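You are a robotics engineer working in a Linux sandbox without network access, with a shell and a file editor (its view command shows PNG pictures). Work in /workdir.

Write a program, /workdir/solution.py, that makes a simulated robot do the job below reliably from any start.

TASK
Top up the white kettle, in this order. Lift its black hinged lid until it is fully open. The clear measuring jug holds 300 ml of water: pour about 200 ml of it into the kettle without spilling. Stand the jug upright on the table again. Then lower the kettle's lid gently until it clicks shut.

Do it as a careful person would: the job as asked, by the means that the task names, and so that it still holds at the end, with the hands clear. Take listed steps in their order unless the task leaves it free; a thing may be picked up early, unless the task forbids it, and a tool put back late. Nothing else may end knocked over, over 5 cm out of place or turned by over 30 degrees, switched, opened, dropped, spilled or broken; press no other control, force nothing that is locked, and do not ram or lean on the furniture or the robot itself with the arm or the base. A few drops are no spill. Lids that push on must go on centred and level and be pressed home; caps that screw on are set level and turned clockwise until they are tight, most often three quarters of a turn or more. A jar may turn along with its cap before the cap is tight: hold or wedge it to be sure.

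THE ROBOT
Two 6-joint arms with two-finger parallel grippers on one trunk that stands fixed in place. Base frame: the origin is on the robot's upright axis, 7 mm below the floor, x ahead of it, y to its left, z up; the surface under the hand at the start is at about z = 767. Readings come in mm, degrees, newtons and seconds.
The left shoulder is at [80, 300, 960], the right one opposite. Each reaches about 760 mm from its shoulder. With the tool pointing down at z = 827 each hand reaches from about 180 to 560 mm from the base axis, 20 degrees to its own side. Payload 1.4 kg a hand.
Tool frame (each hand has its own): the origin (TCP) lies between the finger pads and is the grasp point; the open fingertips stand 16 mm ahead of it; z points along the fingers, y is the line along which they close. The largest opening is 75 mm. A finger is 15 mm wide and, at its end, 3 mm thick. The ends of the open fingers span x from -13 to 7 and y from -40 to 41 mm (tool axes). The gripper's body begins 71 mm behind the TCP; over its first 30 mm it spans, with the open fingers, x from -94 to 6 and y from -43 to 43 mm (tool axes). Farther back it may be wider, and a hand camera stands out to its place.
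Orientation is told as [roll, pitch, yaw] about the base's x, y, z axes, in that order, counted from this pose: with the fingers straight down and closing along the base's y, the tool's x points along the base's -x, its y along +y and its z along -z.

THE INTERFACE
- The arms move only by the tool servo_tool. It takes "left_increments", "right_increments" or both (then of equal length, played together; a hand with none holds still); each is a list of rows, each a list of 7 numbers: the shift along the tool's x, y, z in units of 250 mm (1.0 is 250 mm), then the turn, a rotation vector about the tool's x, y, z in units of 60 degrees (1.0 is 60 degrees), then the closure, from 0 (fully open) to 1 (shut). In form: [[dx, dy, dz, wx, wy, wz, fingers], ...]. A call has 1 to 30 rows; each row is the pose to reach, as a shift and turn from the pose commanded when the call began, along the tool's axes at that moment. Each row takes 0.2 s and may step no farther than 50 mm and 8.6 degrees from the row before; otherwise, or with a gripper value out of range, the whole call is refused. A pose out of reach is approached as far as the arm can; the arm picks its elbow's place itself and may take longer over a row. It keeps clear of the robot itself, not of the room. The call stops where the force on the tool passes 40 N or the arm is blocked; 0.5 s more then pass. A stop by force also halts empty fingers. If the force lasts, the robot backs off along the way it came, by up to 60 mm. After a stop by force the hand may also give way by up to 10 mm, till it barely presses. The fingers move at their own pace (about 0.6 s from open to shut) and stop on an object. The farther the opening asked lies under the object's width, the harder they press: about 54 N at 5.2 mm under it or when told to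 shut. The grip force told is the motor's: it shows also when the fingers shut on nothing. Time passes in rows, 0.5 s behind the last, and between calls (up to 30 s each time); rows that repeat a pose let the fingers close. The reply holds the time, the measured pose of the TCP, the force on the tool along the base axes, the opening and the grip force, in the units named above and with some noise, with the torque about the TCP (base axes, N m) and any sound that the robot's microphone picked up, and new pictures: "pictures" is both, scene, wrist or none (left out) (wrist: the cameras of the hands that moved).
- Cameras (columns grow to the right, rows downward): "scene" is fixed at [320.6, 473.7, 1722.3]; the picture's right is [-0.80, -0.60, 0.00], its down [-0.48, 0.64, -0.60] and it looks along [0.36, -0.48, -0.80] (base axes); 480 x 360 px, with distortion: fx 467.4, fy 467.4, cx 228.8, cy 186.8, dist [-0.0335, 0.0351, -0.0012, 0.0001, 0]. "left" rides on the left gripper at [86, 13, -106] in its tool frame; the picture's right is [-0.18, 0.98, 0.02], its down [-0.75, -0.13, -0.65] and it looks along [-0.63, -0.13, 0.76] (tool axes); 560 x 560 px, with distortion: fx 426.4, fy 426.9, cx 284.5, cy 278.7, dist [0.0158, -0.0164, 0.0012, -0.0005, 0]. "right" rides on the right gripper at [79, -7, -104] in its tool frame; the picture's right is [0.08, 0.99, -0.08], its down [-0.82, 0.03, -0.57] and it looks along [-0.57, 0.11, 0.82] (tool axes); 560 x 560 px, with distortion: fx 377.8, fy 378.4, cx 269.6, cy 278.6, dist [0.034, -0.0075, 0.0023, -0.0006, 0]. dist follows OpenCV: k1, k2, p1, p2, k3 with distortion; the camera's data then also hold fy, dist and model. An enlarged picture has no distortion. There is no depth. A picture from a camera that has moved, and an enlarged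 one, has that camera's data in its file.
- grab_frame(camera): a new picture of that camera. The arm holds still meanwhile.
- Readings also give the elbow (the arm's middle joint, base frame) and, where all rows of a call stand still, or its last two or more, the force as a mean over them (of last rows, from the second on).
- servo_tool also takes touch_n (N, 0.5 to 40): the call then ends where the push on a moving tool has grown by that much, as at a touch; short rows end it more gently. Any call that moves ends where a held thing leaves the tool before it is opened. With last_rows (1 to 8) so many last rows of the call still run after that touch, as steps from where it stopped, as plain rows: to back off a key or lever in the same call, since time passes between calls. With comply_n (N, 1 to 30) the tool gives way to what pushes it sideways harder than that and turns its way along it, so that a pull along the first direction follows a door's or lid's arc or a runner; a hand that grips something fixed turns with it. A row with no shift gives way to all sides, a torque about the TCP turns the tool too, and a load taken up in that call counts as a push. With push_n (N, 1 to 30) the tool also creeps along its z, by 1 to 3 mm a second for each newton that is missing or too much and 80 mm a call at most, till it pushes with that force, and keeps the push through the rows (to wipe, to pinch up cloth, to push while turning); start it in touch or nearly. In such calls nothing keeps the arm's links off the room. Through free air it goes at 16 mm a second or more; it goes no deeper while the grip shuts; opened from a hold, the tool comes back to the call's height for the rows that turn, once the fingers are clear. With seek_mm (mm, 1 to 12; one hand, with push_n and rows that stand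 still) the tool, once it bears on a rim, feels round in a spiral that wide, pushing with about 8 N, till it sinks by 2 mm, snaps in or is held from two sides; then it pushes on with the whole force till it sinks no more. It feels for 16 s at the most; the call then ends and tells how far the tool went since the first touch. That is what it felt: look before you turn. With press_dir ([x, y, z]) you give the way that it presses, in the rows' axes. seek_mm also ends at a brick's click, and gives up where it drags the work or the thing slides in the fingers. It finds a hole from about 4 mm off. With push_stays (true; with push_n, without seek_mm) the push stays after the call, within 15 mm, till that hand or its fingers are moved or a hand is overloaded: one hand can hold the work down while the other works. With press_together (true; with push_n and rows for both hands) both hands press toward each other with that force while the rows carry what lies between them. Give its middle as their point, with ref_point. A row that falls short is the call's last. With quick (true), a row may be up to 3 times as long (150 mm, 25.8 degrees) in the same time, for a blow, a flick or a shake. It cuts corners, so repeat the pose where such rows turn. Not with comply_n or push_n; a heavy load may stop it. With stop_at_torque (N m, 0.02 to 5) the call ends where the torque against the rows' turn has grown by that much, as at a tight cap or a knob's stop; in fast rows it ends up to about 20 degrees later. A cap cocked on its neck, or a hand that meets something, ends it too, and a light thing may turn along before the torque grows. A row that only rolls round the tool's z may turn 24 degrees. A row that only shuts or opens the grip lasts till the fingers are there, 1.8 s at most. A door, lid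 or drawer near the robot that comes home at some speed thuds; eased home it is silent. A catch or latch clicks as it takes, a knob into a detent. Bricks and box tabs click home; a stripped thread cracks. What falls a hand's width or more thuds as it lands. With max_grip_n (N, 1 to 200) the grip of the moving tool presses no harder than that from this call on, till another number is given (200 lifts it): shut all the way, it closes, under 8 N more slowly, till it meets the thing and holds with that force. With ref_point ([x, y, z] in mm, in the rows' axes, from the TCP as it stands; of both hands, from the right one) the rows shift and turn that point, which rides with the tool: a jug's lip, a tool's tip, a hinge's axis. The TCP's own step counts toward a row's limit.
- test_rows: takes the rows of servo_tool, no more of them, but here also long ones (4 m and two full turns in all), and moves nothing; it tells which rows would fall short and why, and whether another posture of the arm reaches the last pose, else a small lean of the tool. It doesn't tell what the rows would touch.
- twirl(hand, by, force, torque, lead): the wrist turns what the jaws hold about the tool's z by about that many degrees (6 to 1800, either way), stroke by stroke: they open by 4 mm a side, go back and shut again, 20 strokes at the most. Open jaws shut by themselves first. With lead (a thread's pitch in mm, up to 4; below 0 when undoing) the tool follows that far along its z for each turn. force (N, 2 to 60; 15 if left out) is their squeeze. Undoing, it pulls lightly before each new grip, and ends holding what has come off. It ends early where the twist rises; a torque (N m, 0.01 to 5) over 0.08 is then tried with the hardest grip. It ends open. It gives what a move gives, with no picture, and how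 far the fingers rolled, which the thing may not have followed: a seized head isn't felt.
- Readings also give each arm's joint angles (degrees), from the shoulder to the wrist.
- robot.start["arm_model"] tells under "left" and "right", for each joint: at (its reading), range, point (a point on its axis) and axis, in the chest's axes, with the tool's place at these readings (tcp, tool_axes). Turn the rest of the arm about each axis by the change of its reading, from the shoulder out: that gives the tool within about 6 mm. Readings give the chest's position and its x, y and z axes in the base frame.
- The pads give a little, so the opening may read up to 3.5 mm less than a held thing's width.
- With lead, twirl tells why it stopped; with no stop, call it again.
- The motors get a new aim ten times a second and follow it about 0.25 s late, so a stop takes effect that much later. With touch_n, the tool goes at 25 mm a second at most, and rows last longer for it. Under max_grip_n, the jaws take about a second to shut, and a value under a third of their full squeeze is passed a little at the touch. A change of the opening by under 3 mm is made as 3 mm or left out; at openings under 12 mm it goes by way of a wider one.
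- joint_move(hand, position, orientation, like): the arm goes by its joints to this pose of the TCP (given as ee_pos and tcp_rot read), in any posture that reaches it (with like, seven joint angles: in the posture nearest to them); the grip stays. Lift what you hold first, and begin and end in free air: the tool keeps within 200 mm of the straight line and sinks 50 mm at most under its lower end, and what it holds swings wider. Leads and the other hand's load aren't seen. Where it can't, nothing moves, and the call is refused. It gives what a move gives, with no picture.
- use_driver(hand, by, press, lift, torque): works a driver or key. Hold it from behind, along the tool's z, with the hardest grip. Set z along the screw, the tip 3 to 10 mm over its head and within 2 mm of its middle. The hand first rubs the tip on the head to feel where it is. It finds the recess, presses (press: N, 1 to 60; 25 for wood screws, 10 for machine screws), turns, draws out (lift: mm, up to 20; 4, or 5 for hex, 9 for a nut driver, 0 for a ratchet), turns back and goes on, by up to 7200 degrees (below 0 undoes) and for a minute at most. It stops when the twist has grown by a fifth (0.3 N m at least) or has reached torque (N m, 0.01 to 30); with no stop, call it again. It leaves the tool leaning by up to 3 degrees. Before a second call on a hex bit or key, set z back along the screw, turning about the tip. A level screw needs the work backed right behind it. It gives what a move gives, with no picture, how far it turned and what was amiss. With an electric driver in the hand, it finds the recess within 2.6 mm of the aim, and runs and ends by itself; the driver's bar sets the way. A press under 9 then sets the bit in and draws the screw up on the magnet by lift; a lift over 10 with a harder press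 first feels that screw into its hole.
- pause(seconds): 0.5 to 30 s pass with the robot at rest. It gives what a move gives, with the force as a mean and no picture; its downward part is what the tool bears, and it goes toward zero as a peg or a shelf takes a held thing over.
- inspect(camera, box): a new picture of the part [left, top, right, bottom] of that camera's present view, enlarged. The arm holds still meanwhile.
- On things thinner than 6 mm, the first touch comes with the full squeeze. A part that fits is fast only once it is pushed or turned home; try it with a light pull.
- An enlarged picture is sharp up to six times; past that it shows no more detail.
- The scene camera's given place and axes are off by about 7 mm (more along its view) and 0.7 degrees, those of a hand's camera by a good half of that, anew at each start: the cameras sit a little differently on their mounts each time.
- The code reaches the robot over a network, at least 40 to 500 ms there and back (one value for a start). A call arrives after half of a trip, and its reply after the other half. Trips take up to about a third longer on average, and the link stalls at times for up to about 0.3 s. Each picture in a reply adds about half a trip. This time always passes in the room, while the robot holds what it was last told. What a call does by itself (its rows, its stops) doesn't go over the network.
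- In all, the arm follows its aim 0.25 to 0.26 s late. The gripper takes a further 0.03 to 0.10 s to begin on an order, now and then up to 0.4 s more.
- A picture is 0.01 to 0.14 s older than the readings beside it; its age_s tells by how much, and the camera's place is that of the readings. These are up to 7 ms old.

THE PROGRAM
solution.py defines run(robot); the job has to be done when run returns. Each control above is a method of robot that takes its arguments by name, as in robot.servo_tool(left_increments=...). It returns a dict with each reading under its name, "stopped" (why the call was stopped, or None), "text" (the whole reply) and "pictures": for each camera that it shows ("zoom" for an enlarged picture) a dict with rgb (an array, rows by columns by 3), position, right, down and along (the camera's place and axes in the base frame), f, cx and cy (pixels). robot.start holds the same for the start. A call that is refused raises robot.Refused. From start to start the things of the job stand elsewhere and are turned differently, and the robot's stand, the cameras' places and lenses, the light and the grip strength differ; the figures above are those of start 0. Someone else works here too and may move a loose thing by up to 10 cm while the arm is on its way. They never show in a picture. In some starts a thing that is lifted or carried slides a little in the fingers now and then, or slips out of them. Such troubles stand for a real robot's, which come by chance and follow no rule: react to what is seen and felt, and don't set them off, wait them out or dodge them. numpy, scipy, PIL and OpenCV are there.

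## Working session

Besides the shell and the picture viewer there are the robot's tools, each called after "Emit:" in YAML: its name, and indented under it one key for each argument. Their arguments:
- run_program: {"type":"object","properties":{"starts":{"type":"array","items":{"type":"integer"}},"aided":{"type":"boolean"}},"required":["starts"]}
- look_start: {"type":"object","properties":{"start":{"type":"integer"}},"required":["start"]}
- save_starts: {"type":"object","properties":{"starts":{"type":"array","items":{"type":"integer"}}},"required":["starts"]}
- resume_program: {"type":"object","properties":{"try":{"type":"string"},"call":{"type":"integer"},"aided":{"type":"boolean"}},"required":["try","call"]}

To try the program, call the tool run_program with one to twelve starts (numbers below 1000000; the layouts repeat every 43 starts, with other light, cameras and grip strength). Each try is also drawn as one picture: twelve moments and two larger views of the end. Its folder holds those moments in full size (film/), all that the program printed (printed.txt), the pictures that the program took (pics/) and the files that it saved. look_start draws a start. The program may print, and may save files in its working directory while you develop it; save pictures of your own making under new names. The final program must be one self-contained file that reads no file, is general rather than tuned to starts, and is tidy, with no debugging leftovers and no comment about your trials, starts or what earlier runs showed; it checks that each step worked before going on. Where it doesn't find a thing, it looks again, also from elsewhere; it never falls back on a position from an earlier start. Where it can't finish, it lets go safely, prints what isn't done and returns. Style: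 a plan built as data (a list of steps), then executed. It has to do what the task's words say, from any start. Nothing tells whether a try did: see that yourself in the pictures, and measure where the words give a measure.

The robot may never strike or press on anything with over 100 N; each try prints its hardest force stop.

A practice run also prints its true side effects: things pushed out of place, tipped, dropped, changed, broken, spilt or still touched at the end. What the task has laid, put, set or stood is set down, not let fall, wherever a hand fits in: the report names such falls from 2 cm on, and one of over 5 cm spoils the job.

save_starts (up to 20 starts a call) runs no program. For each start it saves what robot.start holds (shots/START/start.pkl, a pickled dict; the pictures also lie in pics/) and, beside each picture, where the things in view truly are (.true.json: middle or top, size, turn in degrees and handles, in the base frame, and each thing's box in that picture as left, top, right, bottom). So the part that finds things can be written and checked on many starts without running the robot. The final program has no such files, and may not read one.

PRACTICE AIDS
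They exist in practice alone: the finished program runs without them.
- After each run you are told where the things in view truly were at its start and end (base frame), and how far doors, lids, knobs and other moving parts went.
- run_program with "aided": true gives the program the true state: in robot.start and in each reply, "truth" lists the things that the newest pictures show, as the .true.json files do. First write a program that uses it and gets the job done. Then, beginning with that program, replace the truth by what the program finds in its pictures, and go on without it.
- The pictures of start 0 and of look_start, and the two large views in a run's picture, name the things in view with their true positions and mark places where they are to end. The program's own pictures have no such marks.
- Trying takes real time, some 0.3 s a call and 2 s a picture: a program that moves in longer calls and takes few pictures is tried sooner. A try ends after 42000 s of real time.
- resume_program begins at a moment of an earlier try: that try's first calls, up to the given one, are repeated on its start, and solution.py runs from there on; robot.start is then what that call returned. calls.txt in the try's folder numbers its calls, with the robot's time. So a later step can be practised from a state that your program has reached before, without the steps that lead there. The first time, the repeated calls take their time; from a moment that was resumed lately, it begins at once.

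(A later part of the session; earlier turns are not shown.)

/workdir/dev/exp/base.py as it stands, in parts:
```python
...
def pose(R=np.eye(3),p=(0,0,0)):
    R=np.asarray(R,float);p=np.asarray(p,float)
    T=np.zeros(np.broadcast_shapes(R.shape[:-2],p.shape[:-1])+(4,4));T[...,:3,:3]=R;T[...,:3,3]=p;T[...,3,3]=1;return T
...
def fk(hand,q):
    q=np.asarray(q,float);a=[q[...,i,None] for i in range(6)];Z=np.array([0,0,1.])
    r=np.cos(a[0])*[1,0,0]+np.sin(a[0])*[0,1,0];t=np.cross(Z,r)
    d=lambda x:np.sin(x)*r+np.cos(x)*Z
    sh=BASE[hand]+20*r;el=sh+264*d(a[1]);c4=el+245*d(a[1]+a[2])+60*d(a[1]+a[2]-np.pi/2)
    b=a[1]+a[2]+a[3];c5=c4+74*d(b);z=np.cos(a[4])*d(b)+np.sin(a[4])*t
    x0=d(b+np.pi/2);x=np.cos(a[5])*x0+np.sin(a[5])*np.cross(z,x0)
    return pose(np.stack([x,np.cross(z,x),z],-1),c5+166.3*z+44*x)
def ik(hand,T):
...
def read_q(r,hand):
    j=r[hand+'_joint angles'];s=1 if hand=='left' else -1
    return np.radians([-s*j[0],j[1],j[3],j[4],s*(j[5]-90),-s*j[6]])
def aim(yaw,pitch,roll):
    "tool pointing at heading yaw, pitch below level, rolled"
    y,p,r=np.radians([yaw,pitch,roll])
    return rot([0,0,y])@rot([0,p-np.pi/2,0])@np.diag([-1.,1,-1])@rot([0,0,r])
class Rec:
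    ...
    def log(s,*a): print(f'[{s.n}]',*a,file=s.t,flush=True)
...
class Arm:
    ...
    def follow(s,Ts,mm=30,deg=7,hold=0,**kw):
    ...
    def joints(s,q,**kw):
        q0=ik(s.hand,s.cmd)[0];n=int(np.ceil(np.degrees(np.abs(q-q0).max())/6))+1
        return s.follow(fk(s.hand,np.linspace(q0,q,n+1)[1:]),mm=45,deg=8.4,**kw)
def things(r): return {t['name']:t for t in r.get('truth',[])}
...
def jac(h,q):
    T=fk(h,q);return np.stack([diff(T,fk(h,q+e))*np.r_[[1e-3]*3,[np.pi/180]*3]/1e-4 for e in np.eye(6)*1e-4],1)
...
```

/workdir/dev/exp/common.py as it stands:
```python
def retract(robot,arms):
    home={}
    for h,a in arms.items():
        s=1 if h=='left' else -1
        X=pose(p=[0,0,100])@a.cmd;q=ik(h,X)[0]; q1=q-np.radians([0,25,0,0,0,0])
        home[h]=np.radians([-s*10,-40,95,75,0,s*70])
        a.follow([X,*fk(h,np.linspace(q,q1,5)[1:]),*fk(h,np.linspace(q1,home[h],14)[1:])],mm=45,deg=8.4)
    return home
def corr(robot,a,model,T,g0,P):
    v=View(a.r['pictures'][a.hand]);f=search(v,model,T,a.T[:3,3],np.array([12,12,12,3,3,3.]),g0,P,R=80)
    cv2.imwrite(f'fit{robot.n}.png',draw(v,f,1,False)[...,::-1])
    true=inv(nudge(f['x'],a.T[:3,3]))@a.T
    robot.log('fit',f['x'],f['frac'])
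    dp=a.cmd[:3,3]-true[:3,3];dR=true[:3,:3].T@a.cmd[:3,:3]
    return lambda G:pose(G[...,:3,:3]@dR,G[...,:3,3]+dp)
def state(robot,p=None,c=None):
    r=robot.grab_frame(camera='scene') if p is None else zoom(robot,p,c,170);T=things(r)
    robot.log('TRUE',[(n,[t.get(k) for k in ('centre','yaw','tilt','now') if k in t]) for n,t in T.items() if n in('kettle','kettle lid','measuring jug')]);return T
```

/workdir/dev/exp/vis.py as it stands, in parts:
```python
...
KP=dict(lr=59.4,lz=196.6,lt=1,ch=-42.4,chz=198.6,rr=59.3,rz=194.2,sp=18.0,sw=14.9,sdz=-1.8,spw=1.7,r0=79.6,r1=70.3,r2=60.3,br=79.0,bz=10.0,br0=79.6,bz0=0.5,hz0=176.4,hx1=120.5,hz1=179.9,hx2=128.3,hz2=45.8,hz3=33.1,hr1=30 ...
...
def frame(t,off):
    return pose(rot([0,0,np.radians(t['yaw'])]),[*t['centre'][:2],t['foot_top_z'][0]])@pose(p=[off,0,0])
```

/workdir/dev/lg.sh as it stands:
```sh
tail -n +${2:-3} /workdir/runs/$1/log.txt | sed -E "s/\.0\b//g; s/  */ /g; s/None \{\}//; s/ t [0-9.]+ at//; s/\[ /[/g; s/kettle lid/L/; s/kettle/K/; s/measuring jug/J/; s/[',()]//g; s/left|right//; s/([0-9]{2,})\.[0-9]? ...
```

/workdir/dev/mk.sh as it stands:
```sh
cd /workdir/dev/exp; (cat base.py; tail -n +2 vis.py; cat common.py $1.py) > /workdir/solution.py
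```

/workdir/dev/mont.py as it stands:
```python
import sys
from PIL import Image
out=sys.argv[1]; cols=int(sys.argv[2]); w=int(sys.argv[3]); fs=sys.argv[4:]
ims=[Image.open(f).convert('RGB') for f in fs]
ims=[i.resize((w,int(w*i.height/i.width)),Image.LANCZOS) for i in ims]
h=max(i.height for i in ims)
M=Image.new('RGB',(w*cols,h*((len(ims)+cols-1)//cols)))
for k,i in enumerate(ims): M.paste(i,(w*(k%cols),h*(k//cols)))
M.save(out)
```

```bash
cd /workdir; for s in $(ls runs | tail -2); do echo $s; sh dev/lg.sh $s 1 | sed 's/J \[\[[^]]*\][^]]*\]//'; done
```

```text
010_start24
[2]  [624 79 983] lag [-9.3 4.1 -41 2.4 6. -0. ] F [-2.4 0.5 -4.7] gap 22 59 
[2] 6 [-0. -2. -1.3 -3.2 0.1 0. ] [-0.1 -3.5 -3.1 -1.5 -0. -0. ]
[3]  [624 79 984] lag [-11 5. -55 3.2 8. 0.1] F [1.6 -0.8 -5.6] gap 22 59 
[3] 8 [-0.1 -2.7 -1.7 -4.4 0.1 0. ] [0.2 -3.4 -2. -0.7 0. 0. ]
[4]  [624 79 984] lag [-13 5.7 -70 4. 10 0. ] F [1.8 -0.7 -7.8] gap 22 58 
[4] 10 [-0. -3.2 -2. -5.7 0.1 0.1] [0. -4.3 -2.4 -0.8 0.1 0. ]
[5]  [624 79 985] lag [-15 6. -84 4.9 12 -0. ] F [-0.7 0.4 -8.8] gap 22 59 
[5] 12 [-0. -3.9 -2.4 -6.9 0.1 0.1] [0. -6. -4.9 -2.2 0.1 0. ]
[6]  [624 79 986] lag [-17 6.5 -98 5.6 14 -0.2] F [4.3 -1.3 -8.7] gap 22 58 
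[6] 14 [-0. -4.5 -2.8 -7.9 0.1 0.1] [-0.1 -5.3 -2.9 -1. 0. -0. ]
[7]  [624 79 987 ] lag [-17 7.1 -113 6.4 16 -0.1] F [1.8 0 -10] gap 22 58 
[7] 16 [-0. -5.1 -3.3 -8.9 0.2 0.1] [-0.1 -6.8 -5.2 -2.3 0. 0. ]
[8] TRUE [L [[617 84 953] 0.1]  K [[591 94 853] 160 0]]
[9]  [624 80 987] lag [-18 7.3 -128 7.3 18 -0.1] F [3.1 0 -11] gap 22 58 
[9] 18 [-0. -5.7 -3.5 -10 0.2 0. ] [-0.1 -7.4 -5. -2. 0. -0. ]
[10] TRUE [L [[617 84 954] 0.1]  K [[591 94 853] 160 0]]
[11]  [623 80 988] lag [-18 7.9 -142 8.2 20 -0.2] F [3.4 -0.9 -13] gap 22 59 
[11] 20 [-0.1 -6.3 -3.8 -11 0.3 0.1] [-0.2 -8.2 -5.6 -2.4 0. 0. ]
[12] TRUE [L [[616 84 954] 0.1]  K [[591 94 853] 160 0]]
[13]  [623 80 992 ] lag [-18 7.4 -155 9. 22 -0.2] F [2.5 -0.9 -13] gap 22 58 
[13] 22 [-0.1 -6.7 -4.2 -13 0.3 0.1] [0.2 -8.4 -5.6 -2.3 0.1 -0. ]
[14] TRUE [L [[617 84 956] 0.1]  K [[594 93 854] 160 2]]
[15]  [623 80 996] lag [-17 7.1 -166 9.6 24 -0.2] F [2.5 -1.1 -14] gap 22 58 
[15] 24 [-0.1 -7.1 -4.6 -14 0.3 0.1] [0.1 -8.9 -6.1 -2.6 0. -0. ]
[16] TRUE [L [[618 83 959] 0.1]  K [[601 90 856] 159 5]]
[17]  [624 81 1000] lag [-15 6.5 -177 10 25 -0.3] F [0.8 0.1 -17] gap 22 58 
[17] 26 [-0.1 -7.5 -4.9 -15 0.4 -0.1] [-0.1 -9.9 -7.4 -3.3 0. 0. ]
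[18] TRUE [L [[620 83 962] 0.2]  K [[608 87 858] 159 9]]
[19]  [624 80 1010 ] lag [-13 5.4 -184 10 26 -0.4] F [-0.1 -0.1 -17] gap 22 59 
[19] 28 [-0.1 -7.4 -5.1 -16 0.5 0.1] [-0.1 -10 -8.6 -4. -0. -0. ]
[20] TRUE [L [[620 82 971] 0.2]  K [[611 85 867] 159 10]]
011_start20
[2]  [474 115 982] lag [-7.3 -1.5 -25 1.2 4.5 -2. ] F [0 0.1 -4.9] gap 22 51 
[2] 6 [0. -1.4 -1.2 -1.7 2.7 -0.1] [0.1 -1.8 -1.3 -0.3 0.5 0. ]
[3]  [474 115 983] lag [-9.2 -2.2 -33 1.6 6. -2.6] F [1.9 -1.5 -4.7] gap 22 52 
[3] 8 [0. -1.8 -1.6 -2.3 3.7 -0.1] [0.8 -2.1 -0.9 0. 0.9 0.2]
[4]  [474 115 983] lag [-10 -2.8 -41 2. 7.6 -3.2] F [1.4 -1.8 -7] gap 22 51 
[4] 10 [-0.1 -2.3 -1.9 -3. 4.5 -0. ] [0.3 -3.2 -2.4 -0.6 0.9 0. ]
[5]  [474 115 984] lag [-12 -4.1 -49 2.5 9. -3.9] F [0.2 1.5 -9.5] gap 22 51 
[5] 12 [0. -2.7 -2.3 -3.7 5.4 0.1] [-0.7 -4.5 -4.2 -1.4 0.8 -0. ]
[6]  [474 115 984] lag [-14 -4.9 -58 2.9 10 -4.4] F [0.6 -0.4 -11] gap 22 52 
[6] 14 [0. -3.2 -2.6 -4.4 6.1 0.2] [-0.2 -4.7 -3.9 -1.2 1.1 0. ]
[7]  [474 116 985] lag [-15 -5.9 -66 3.4 11 -5.1] F [0 -0.2 -11] gap 22 52 
[7] 16 [-0.1 -3.7 -3. -4.9 7. 0.3] [-0.2 -5. -4.5 -1.5 1.2 -0. ]
[8]  [474 116 985] lag [-16 -7.2 -75 3.8 13 -5.8] F [-0.5 1.2 -13] gap 22 52 
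[8] 18 [0. -4.1 -3.4 -5.6 7.7 0.5] [-0.5 -5.8 -5.2 -1.7 1.3 0.1]
[9]  [474 116 986] lag [-17 -8.2 -83 4.3 14 -6.2] F [1.6 -2.1 -12] gap 22 51 
[9] 20 [0. -4.6 -3.7 -6.3 8.5 0.7] [0.5 -6. -4.2 -1. 1.8 0.3]
[10]  [474 116 987] lag [-18 -9.9 -91 4.4 15 -6.8] F [2.2 -1.4 -15] gap 22 52 
[10] 22 [0. -5. -4.1 -7. 9.1 1.2] [0.3 -6.3 -4.9 -1.2 1.8 0.3]
[11] TRUE [L [[480 138 952] 0.1]  K [[477 165 850] 98 1]]
[12]  [475 118 992] lag [-17 -10 -95 4.8 16 -6.8] F [0.4 -1 -16] gap 22 51 
[12] 24 [0. -5.2 -4.2 -7.6 9.2 1.4] [0.4 -6.5 -4.9 -1.2 1.9 0.4]
[13] TRUE [L [[481 140 957] 0.1]  K [[480 166 855] 99 1]]
[14]  [479 118 1002 ] lag [-14 -11 -94 5.1 16 -7.2] F [1.9 -0.7 -15] gap 22 52 
[14] 26 [0. -5.2 -4.1 -7.5 9.4 1. ] [0.4 -6.3 -4.7 -1.1 1.9 0.4]
[15] TRUE [L [[485 139 966] 0.1]  K [[485 164 865] 99 3]]
[16]  [479 120 1007] lag [-14 -11 -97 5.4 16 -7.4] F [1.8 -2.6 -15] gap 22 51 
[16] 28 [-0.1 -5.1 -4.3 -8.1 9.6 1.4] [0.7 -6.2 -4.2 -0.8 2.1 0.4]
[17] TRUE [L [[486 141 972] 0.1]  K [[486 165 870] 100 3]]
```

```bash
cd /workdir; cat > dev/exp/e5.py <<'E'
def run(robot):
    robot=Rec(robot);r=robot.grab_frame(camera='scene');p=r['pictures']['scene'];K=frame(things(r)['kettle'],-31.5)
    KS=np.array([80,80,80,10,10,10])
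    b=Arm(robot,'right');G=K@pose(aim(-15,30,0),[-62,0,192])@pose(p=[-1,0,-16])
    pre=pose(p=[0,0,50])@G@pose(p=[0,0,-50]);b.joints(ik('right',pre)[0],pictures='wrist',hold=2)
    C=corr(robot,b,kettle,K,.03,KP);b.grip=1;b.follow([b.cmd],hold=3);b.follow([C(pose(p=[0,0,20])@G),C(G)],mm=8,hold=2,pictures='wrist')
    q=read_q(b.r,'right');b.follow([fk('right',q+jac('right',q).T@[0,0,-15,0,0,0]/KS)],mm=8,hold=2,pictures='wrist')
    h='left';a=Arm(robot,h);a.grip=1;X=a.T;q=ik(h,X)[0];J=jac(h,q);c=X[:3,3];state(robot,p,c)
    for F in range(12,40,2):
        a.follow([fk(h,q+J.T@[0,0,F,0,0,0]/KS)],mm=8,hold=2);robot.log(F)
        if a.T[2,3]-X[2,3]>8:
            T=state(robot,p,c)
            if T['kettle lid']['now']>3 or a.T[2,3]-X[2,3]>25: break
E
sh dev/mk.sh e5
```

```text
(no output)
```

Emit:
resume_program:
  try: "runs/009_start20"
  call: 8
  aided: true

```text
start 20: the program ran to its end; ended at 48 s after 16 calls; force stops 0; side effects: kettle lid is still touched; picture: runs/012_start20/film.png
truly, at the start (base frame, mm): kettle lid middle [479.0, 139.0, 951.0], turned to -0.0 degrees (shut 0.0, open 82.0); measuring jug middle [557.0, -86.0, 824.0], turned 95.0 degrees; kettle middle [476.0, 167.0, 850.0], turned 96.0 degrees; tea table top top [738.0, -535.0, 752.0], turned -2.0 degrees; kettle switch middle [570.0, 201.0, 774.0], turned to -0.0 degrees (shut 0.0, open 14.0); microfibre cloth middle [640.0, -493.0, 755.0], its own corners [[479.0, -320.0, 756.0], [468.0, -643.0, 757.0], [791.0, -660.0, 755.0], [802.0, -337.0, 755.0]], 100% lying open; kettle base middle [693.0, 260.0, 763.0], turned -100.0 degrees; spray bottle middle [768.0, -89.0, 881.0], turned -82.0 degrees
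truly, at the end (base frame, mm): kettle lid middle [494.0, 128.0, 971.0], turned to 0.2 degrees (shut 0.0, open 82.0); measuring jug middle [557.0, -86.0, 824.0], turned 95.0 degrees; kettle middle [499.0, 148.0, 868.0], turned 98.0 degrees; tea table top top [738.0, -535.0, 752.0], turned -2.0 degrees; kettle switch middle [596.0, 180.0, 797.0], turned to -0.0 degrees (shut 0.0, open 14.0); spray bottle trigger middle [763.0, -54.0, 968.0], turned to -0.0 degrees (shut 0.0, open 20.0); spray bottle middle [768.0, -89.0, 881.0], turned -82.0 degrees; kettle base middle [693.0, 260.0, 763.0], turned -100.0 degrees
truly, parts that move: kettle lid turns from 0 (shut) to 82 (open) degrees: -0 at the start, -0 to 0.2 on the way, 0.2 at the end; kettle switch turns from 0 (shut) to 14 (open) degrees: -0 at the start, -0 to -0 on the way, -0 at the end; spray bottle trigger turns from 0 (shut) to 20 (open) degrees: -0 at the start, -0 to -0 on the way, -0 at the end
```

```bash
cd /workdir; for s in $(ls runs | tail -1); do echo $s; sh dev/lg.sh $s 1 | sed 's/J \[\[[^]]*\][^]]*\]//';  python3 dev/mont.py dev/a.png 4 480 $(ls runs/$s/pics/*right.png | tail -2) $(ls runs/$s/pics/*zoom.png | tail -2); done
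```

```text
012_start20
[2]  [474 -23 1064] lag [-6.5 -39 36 -4.5 -6.2 -4. ] F [-9.3 -2.4 -5] gap 75 0.2 None {right hand out of reach approached as far as the arm can: row 12 row 12: the arm would meet the other arm; short 
[2] fit [3. 25 6.6 -1.1 1.5 1.3] 0.44370025305645117
[3]  [474 -21 1066] lag [-6.1 -37 38 -4.3 -6.2 -3.7] F [-3 -1.3 -1.4] gap 0 39 
[4]  [508 75 967] lag [11 -48 44 -3.9 -6.8 -3.8] F [-3 -0.7 2.3] gap 0 40 
[5]  [482 -9.3 894] lag [12 -46 31 -3.7 -5.6 -3.1] F [4.5 2 -0.8] gap 0 40 
[6] TRUE [L [[480 137 951] -0]  K [[477 165 850] 97 0]]
[7]  [474 114 985 ] lag [-21 1.9 -68 6. 13 -4.2] F [-1 0.2 -10] gap 22 51 
[7] 12
[8]  [476 113 986] lag [-21 -0.1 -79 6.6 14 -5. ] F [0.3 0.4 -12] gap 22 52 
[8] 14
[9]  [479 111 989] lag [-20 -3. -88 6.4 15 -5.5] F [0.4 -0.7 -14] gap 22 52 
[9] 16
[10] TRUE [L [[485 132 954] 0.1]  K [[485 156 852] 97 2]]
[11]  [481 109 992 ] lag [-20 -5.5 -99 6.9 16 -6.3] F [-0.1 -0.9 -15] gap 22 52 
[11] 18
[12] TRUE [L [[487 130 955] 0.1]  K [[488 153 853] 97 3]]
[13]  [484 108 1001] lag [-18 -8.6 -102 7.4 17 -7.2] F [-2.4 4.6 -17] gap 22 51 
[13] 20
[14] TRUE [L [[492 128 965] 0.2]  K [[494 149 862] 97 5]]
[15]  [487 109 1008] lag [-16 -9.2 -107 8.2 18 -7.4] F [2.2 -0.7 -15] gap 22 52 
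[15] 22
[16] TRUE [L [[495 128 971] 0.2]  K [[499 148 868] 98 6]]
```

View /workdir/dev/a.png

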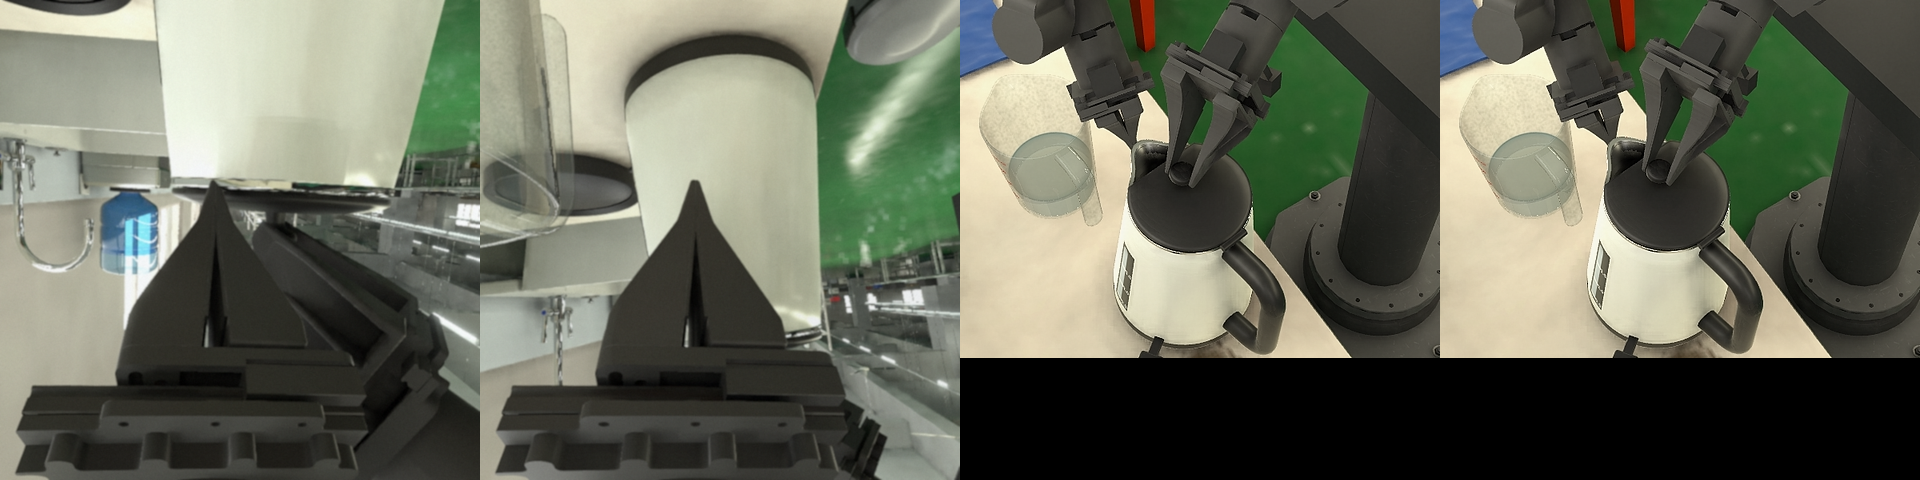

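```bash
cd /workdir; ls; ls dev dev/exp runs; cat dev/mk.sh dev/lg.sh; cat dev/exp/base.py
```

```text
dev
pics
runs
shots
solution.py
start0
dev:
a.png
exp
kin0.py
lg.sh
m0.png
m1.png
m2.png
mk.sh
mont.py
src
tab.py

dev/exp:
base.py
common.py
e1.py
e2.py
e3.py
e4.py
e5.py
grip.py
rect.py
shape.py
stiff.py
unwrap.py
vis.py

runs:
004_start3
004_start40
004_start59
005_start3
005_start40
005_start59
006_start20
006_start24
006_start3
006_start40
006_start59
006_start8
007_start0
007_start9
008_start20
008_start24
009_start20
009_start24
010_start24
011_start20
012_start20
cd /workdir/dev/exp; (cat base.py; tail -n +2 vis.py; cat common.py $1.py) > /workdir/solution.py
tail -n +${2:-3} /workdir/runs/$1/log.txt | sed -E "s/\.0\b//g; s/  */ /g; s/None \{\}//; s/ t [0-9.]+ at//; s/\[ /[/g; s/kettle lid/L/; s/kettle/K/; s/measuring jug/J/; s/[',()]//g; s/left|right//; s/([0-9]{2,})\.[0-9]?/\1/g" | cut -c1-200
import numpy as np, cv2, pickle, time
from scipy.spatial.transform import Rotation
np.set_printoptions(precision=1,suppress=True,linewidth=160)
BASE={'left':np.array([60.,300,960]),'right':np.array([60.,-300,960])}
LO=np.radians([-140,-88,2,-88,-88,-118]);HI=np.radians([140,118,175,88,88,118])
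def rot(v): return Rotation.from_rotvec(v).as_matrix()
def rvec(R): return Rotation.from_matrix(R).as_rotvec()
def pose(R=np.eye(3),p=(0,0,0)):
    R=np.asarray(R,float);p=np.asarray(p,float)
    T=np.zeros(np.broadcast_shapes(R.shape[:-2],p.shape[:-1])+(4,4));T[...,:3,:3]=R;T[...,:3,3]=p;T[...,3,3]=1;return T
inv=np.linalg.inv
def unit(v): v=np.asarray(v,float);return v/np.linalg.norm(v,axis=-1,keepdims=True)
def fk(hand,q):
    q=np.asarray(q,float);a=[q[...,i,None] for i in range(6)];Z=np.array([0,0,1.])
    r=np.cos(a[0])*[1,0,0]+np.sin(a[0])*[0,1,0];t=np.cross(Z,r)
    d=lambda x:np.sin(x)*r+np.cos(x)*Z
    sh=BASE[hand]+20*r;el=sh+264*d(a[1]);c4=el+245*d(a[1]+a[2])+60*d(a[1]+a[2]-np.pi/2)
    b=a[1]+a[2]+a[3];c5=c4+74*d(b);z=np.cos(a[4])*d(b)+np.sin(a[4])*t
    x0=d(b+np.pi/2);x=np.cos(a[5])*x0+np.sin(a[5])*np.cross(z,x0)
    return pose(np.stack([x,np.cross(z,x),z],-1),c5+166.3*z+44*x)
def ik(hand,T):
    x,z=T[...,:3,0],T[...,:3,2];c5=T[...,:3,3]-166.3*z-44*x-BASE[hand]
    a1=np.arctan2(c5[...,1],c5[...,0]);c,s=np.cos(a1),np.sin(a1)
    b=np.arctan2(z[...,0]*c+z[...,1]*s,z[...,2]);b=np.where(b<-0.5,b+2*np.pi,b)
    a5=np.arcsin(np.clip(-z[...,0]*s+z[...,1]*c,-1,1))
    x0=np.stack([np.cos(b)*c,np.cos(b)*s,-np.sin(b)],-1)
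    a6=np.arctan2((np.cross(z,x0)*x).sum(-1),(x0*x).sum(-1))
    r=np.hypot(c5[...,0],c5[...,1])-20-74*np.sin(b);h=c5[...,2]-74*np.cos(b)
    F=np.hypot(245,60);k=(r*r+h*h-264**2-F*F)/(2*264*F);e=np.arccos(np.clip(k,-1,1))
    q2=np.arctan2(r,h)-np.arctan2(F*np.sin(e),264+F*np.cos(e));q3=e+np.arctan2(60,245)
    q=np.stack([a1,q2,q3,b-q2-q3,a5,a6],-1)
    return q,np.degrees(np.minimum(np.minimum(q-LO,HI-q).min(-1),np.where(k<1,e/2,1-k)))
def read_pose(r,hand):
    return pose(Rotation.from_euler('xyz',r[hand+'_tcp_rot'],degrees=True).as_matrix()@np.diag([-1.,1,-1]),r[hand+'_ee_pos'])
def read_q(r,hand):
    j=r[hand+'_joint angles'];s=1 if hand=='left' else -1
    return np.radians([-s*j[0],j[1],j[3],j[4],s*(j[5]-90),-s*j[6]])
def aim(yaw,pitch,roll):
    "tool pointing at heading yaw, pitch below level, rolled"
    y,p,r=np.radians([yaw,pitch,roll])
    return rot([0,0,y])@rot([0,p-np.pi/2,0])@np.diag([-1.,1,-1])@rot([0,0,r])
class Rec:
    def __init__(s,robot):
        s.r=robot;s.start=robot.start;s.Refused=robot.Refused;s.f=open('log.pkl','wb');s.t=open('log.txt','w');pickle.dump(('start',{},robot.start),s.f);s.n=0
    def log(s,*a): print(f'[{s.n}]',*a,file=s.t,flush=True)
    def __getattr__(s,k):
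        def f(**kw):
            s.n+=1;r=getattr(s.r,k)(**kw);pickle.dump((k,kw,r),s.f);s.f.flush();return r
        return f
def load(path):
    f=open(path+'/log.pkl','rb');o=[]
    while True:
        try:o.append(pickle.load(f))
        except EOFError:return o
def diff(A,B): return np.r_[B[:3,3]-A[:3,3],np.degrees(rvec(B[:3,:3]@A[:3,:3].T))]
class Arm:
    def __init__(s,robot,hand):
        s.robot=robot;s.hand=hand;s.r=robot.start;s.cmd=read_pose(s.r,hand);s.grip=0.
    @property
    def T(s):return read_pose(s.r,s.hand)
    def follow(s,Ts,mm=30,deg=7,hold=0,**kw):
        rows=[];A=s.cmd
        for B in Ts:
            d=diff(A,B);n=max(1,int(np.ceil(max(np.linalg.norm(d[:3])/mm,np.linalg.norm(d[3:])/deg))))
            rows+=[pose(rot(np.radians(d[3:])*k/n)@A[:3,:3],A[:3,3]+d[:3]*k/n) for k in range(1,n+1)];A=B
        rows+=[A]*hold
        pics=kw.pop('pictures',None)
        for i in range(0,len(rows),30):
            D=inv(s.cmd)@np.array(rows[i:i+30])
            inc=np.c_[D[:,:3,3]/250,np.degrees(rvec(D[:,:3,:3]))/60,np.full(len(D),s.grip)]
            if pics and i+30>=len(rows):kw['pictures']=pics
            s.r=s.robot.servo_tool(**{s.hand+'_increments':inc.tolist()},**kw)
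            s.cmd=rows[i:i+30][-1]
            s.robot.log(s.hand,'t',s.r['time_s'],'at',s.T[:3,3],'lag',diff(s.cmd,s.T),'F',s.r[s.hand+'_ft_force'],'gap',s.r[s.hand+'_finger_gap'],s.r[s.hand+'_finger_force'],s.r['stopped'],{k:v for k,v in s.r.items() if k not in s.robot.start and k!='truth' and 'allow' not in k and 'mean' not in k})
            if s.r['stopped']:
                s.cmd=s.T;break
        return s.r
    def joints(s,q,**kw):
        q0=ik(s.hand,s.cmd)[0];n=int(np.ceil(np.degrees(np.abs(q-q0).max())/6))+1
        return s.follow(fk(s.hand,np.linspace(q0,q,n+1)[1:]),mm=45,deg=8.4,**kw)
def things(r): return {t['name']:t for t in r.get('truth',[])}
def zoom(robot,p,c,half,cam='scene'):
    d=np.array(c)-p['position']; z=d@p['along'];H,W=p['rgb'].shape[:2]
    c=[p['cx']+p['f']*d@p['right']/z,p['cy']+p['f']*d@p['down']/z]; h=min(half*p['f']/z,H/2);w=h*W/H
    x=np.clip(c[0],w,W-w);y=np.clip(c[1],h,H-h)
    return robot.inspect(camera=cam,box=[int(x-w),int(y-h),int(x+w),int(y+h)])
def jac(h,q):
    T=fk(h,q);return np.stack([diff(T,fk(h,q+e))*np.r_[[1e-3]*3,[np.pi/180]*3]/1e-4 for e in np.eye(6)*1e-4],1)
def replay(L):
    cmd={h:read_pose(L[0][2],h) for h in BASE}
    for n,(k,a,r) in enumerate(L):
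        if k!='servo_tool':continue
        for h in BASE:
            if h+'_increments' in a:
                x=np.array(a[h+'_increments'][-1]);cmd[h]=read_pose(r,h) if r['stopped'] else cmd[h]@pose(rot(np.radians(x[3:6]*60)),x[:3]*250)
                yield n,h,cmd[h],r
```

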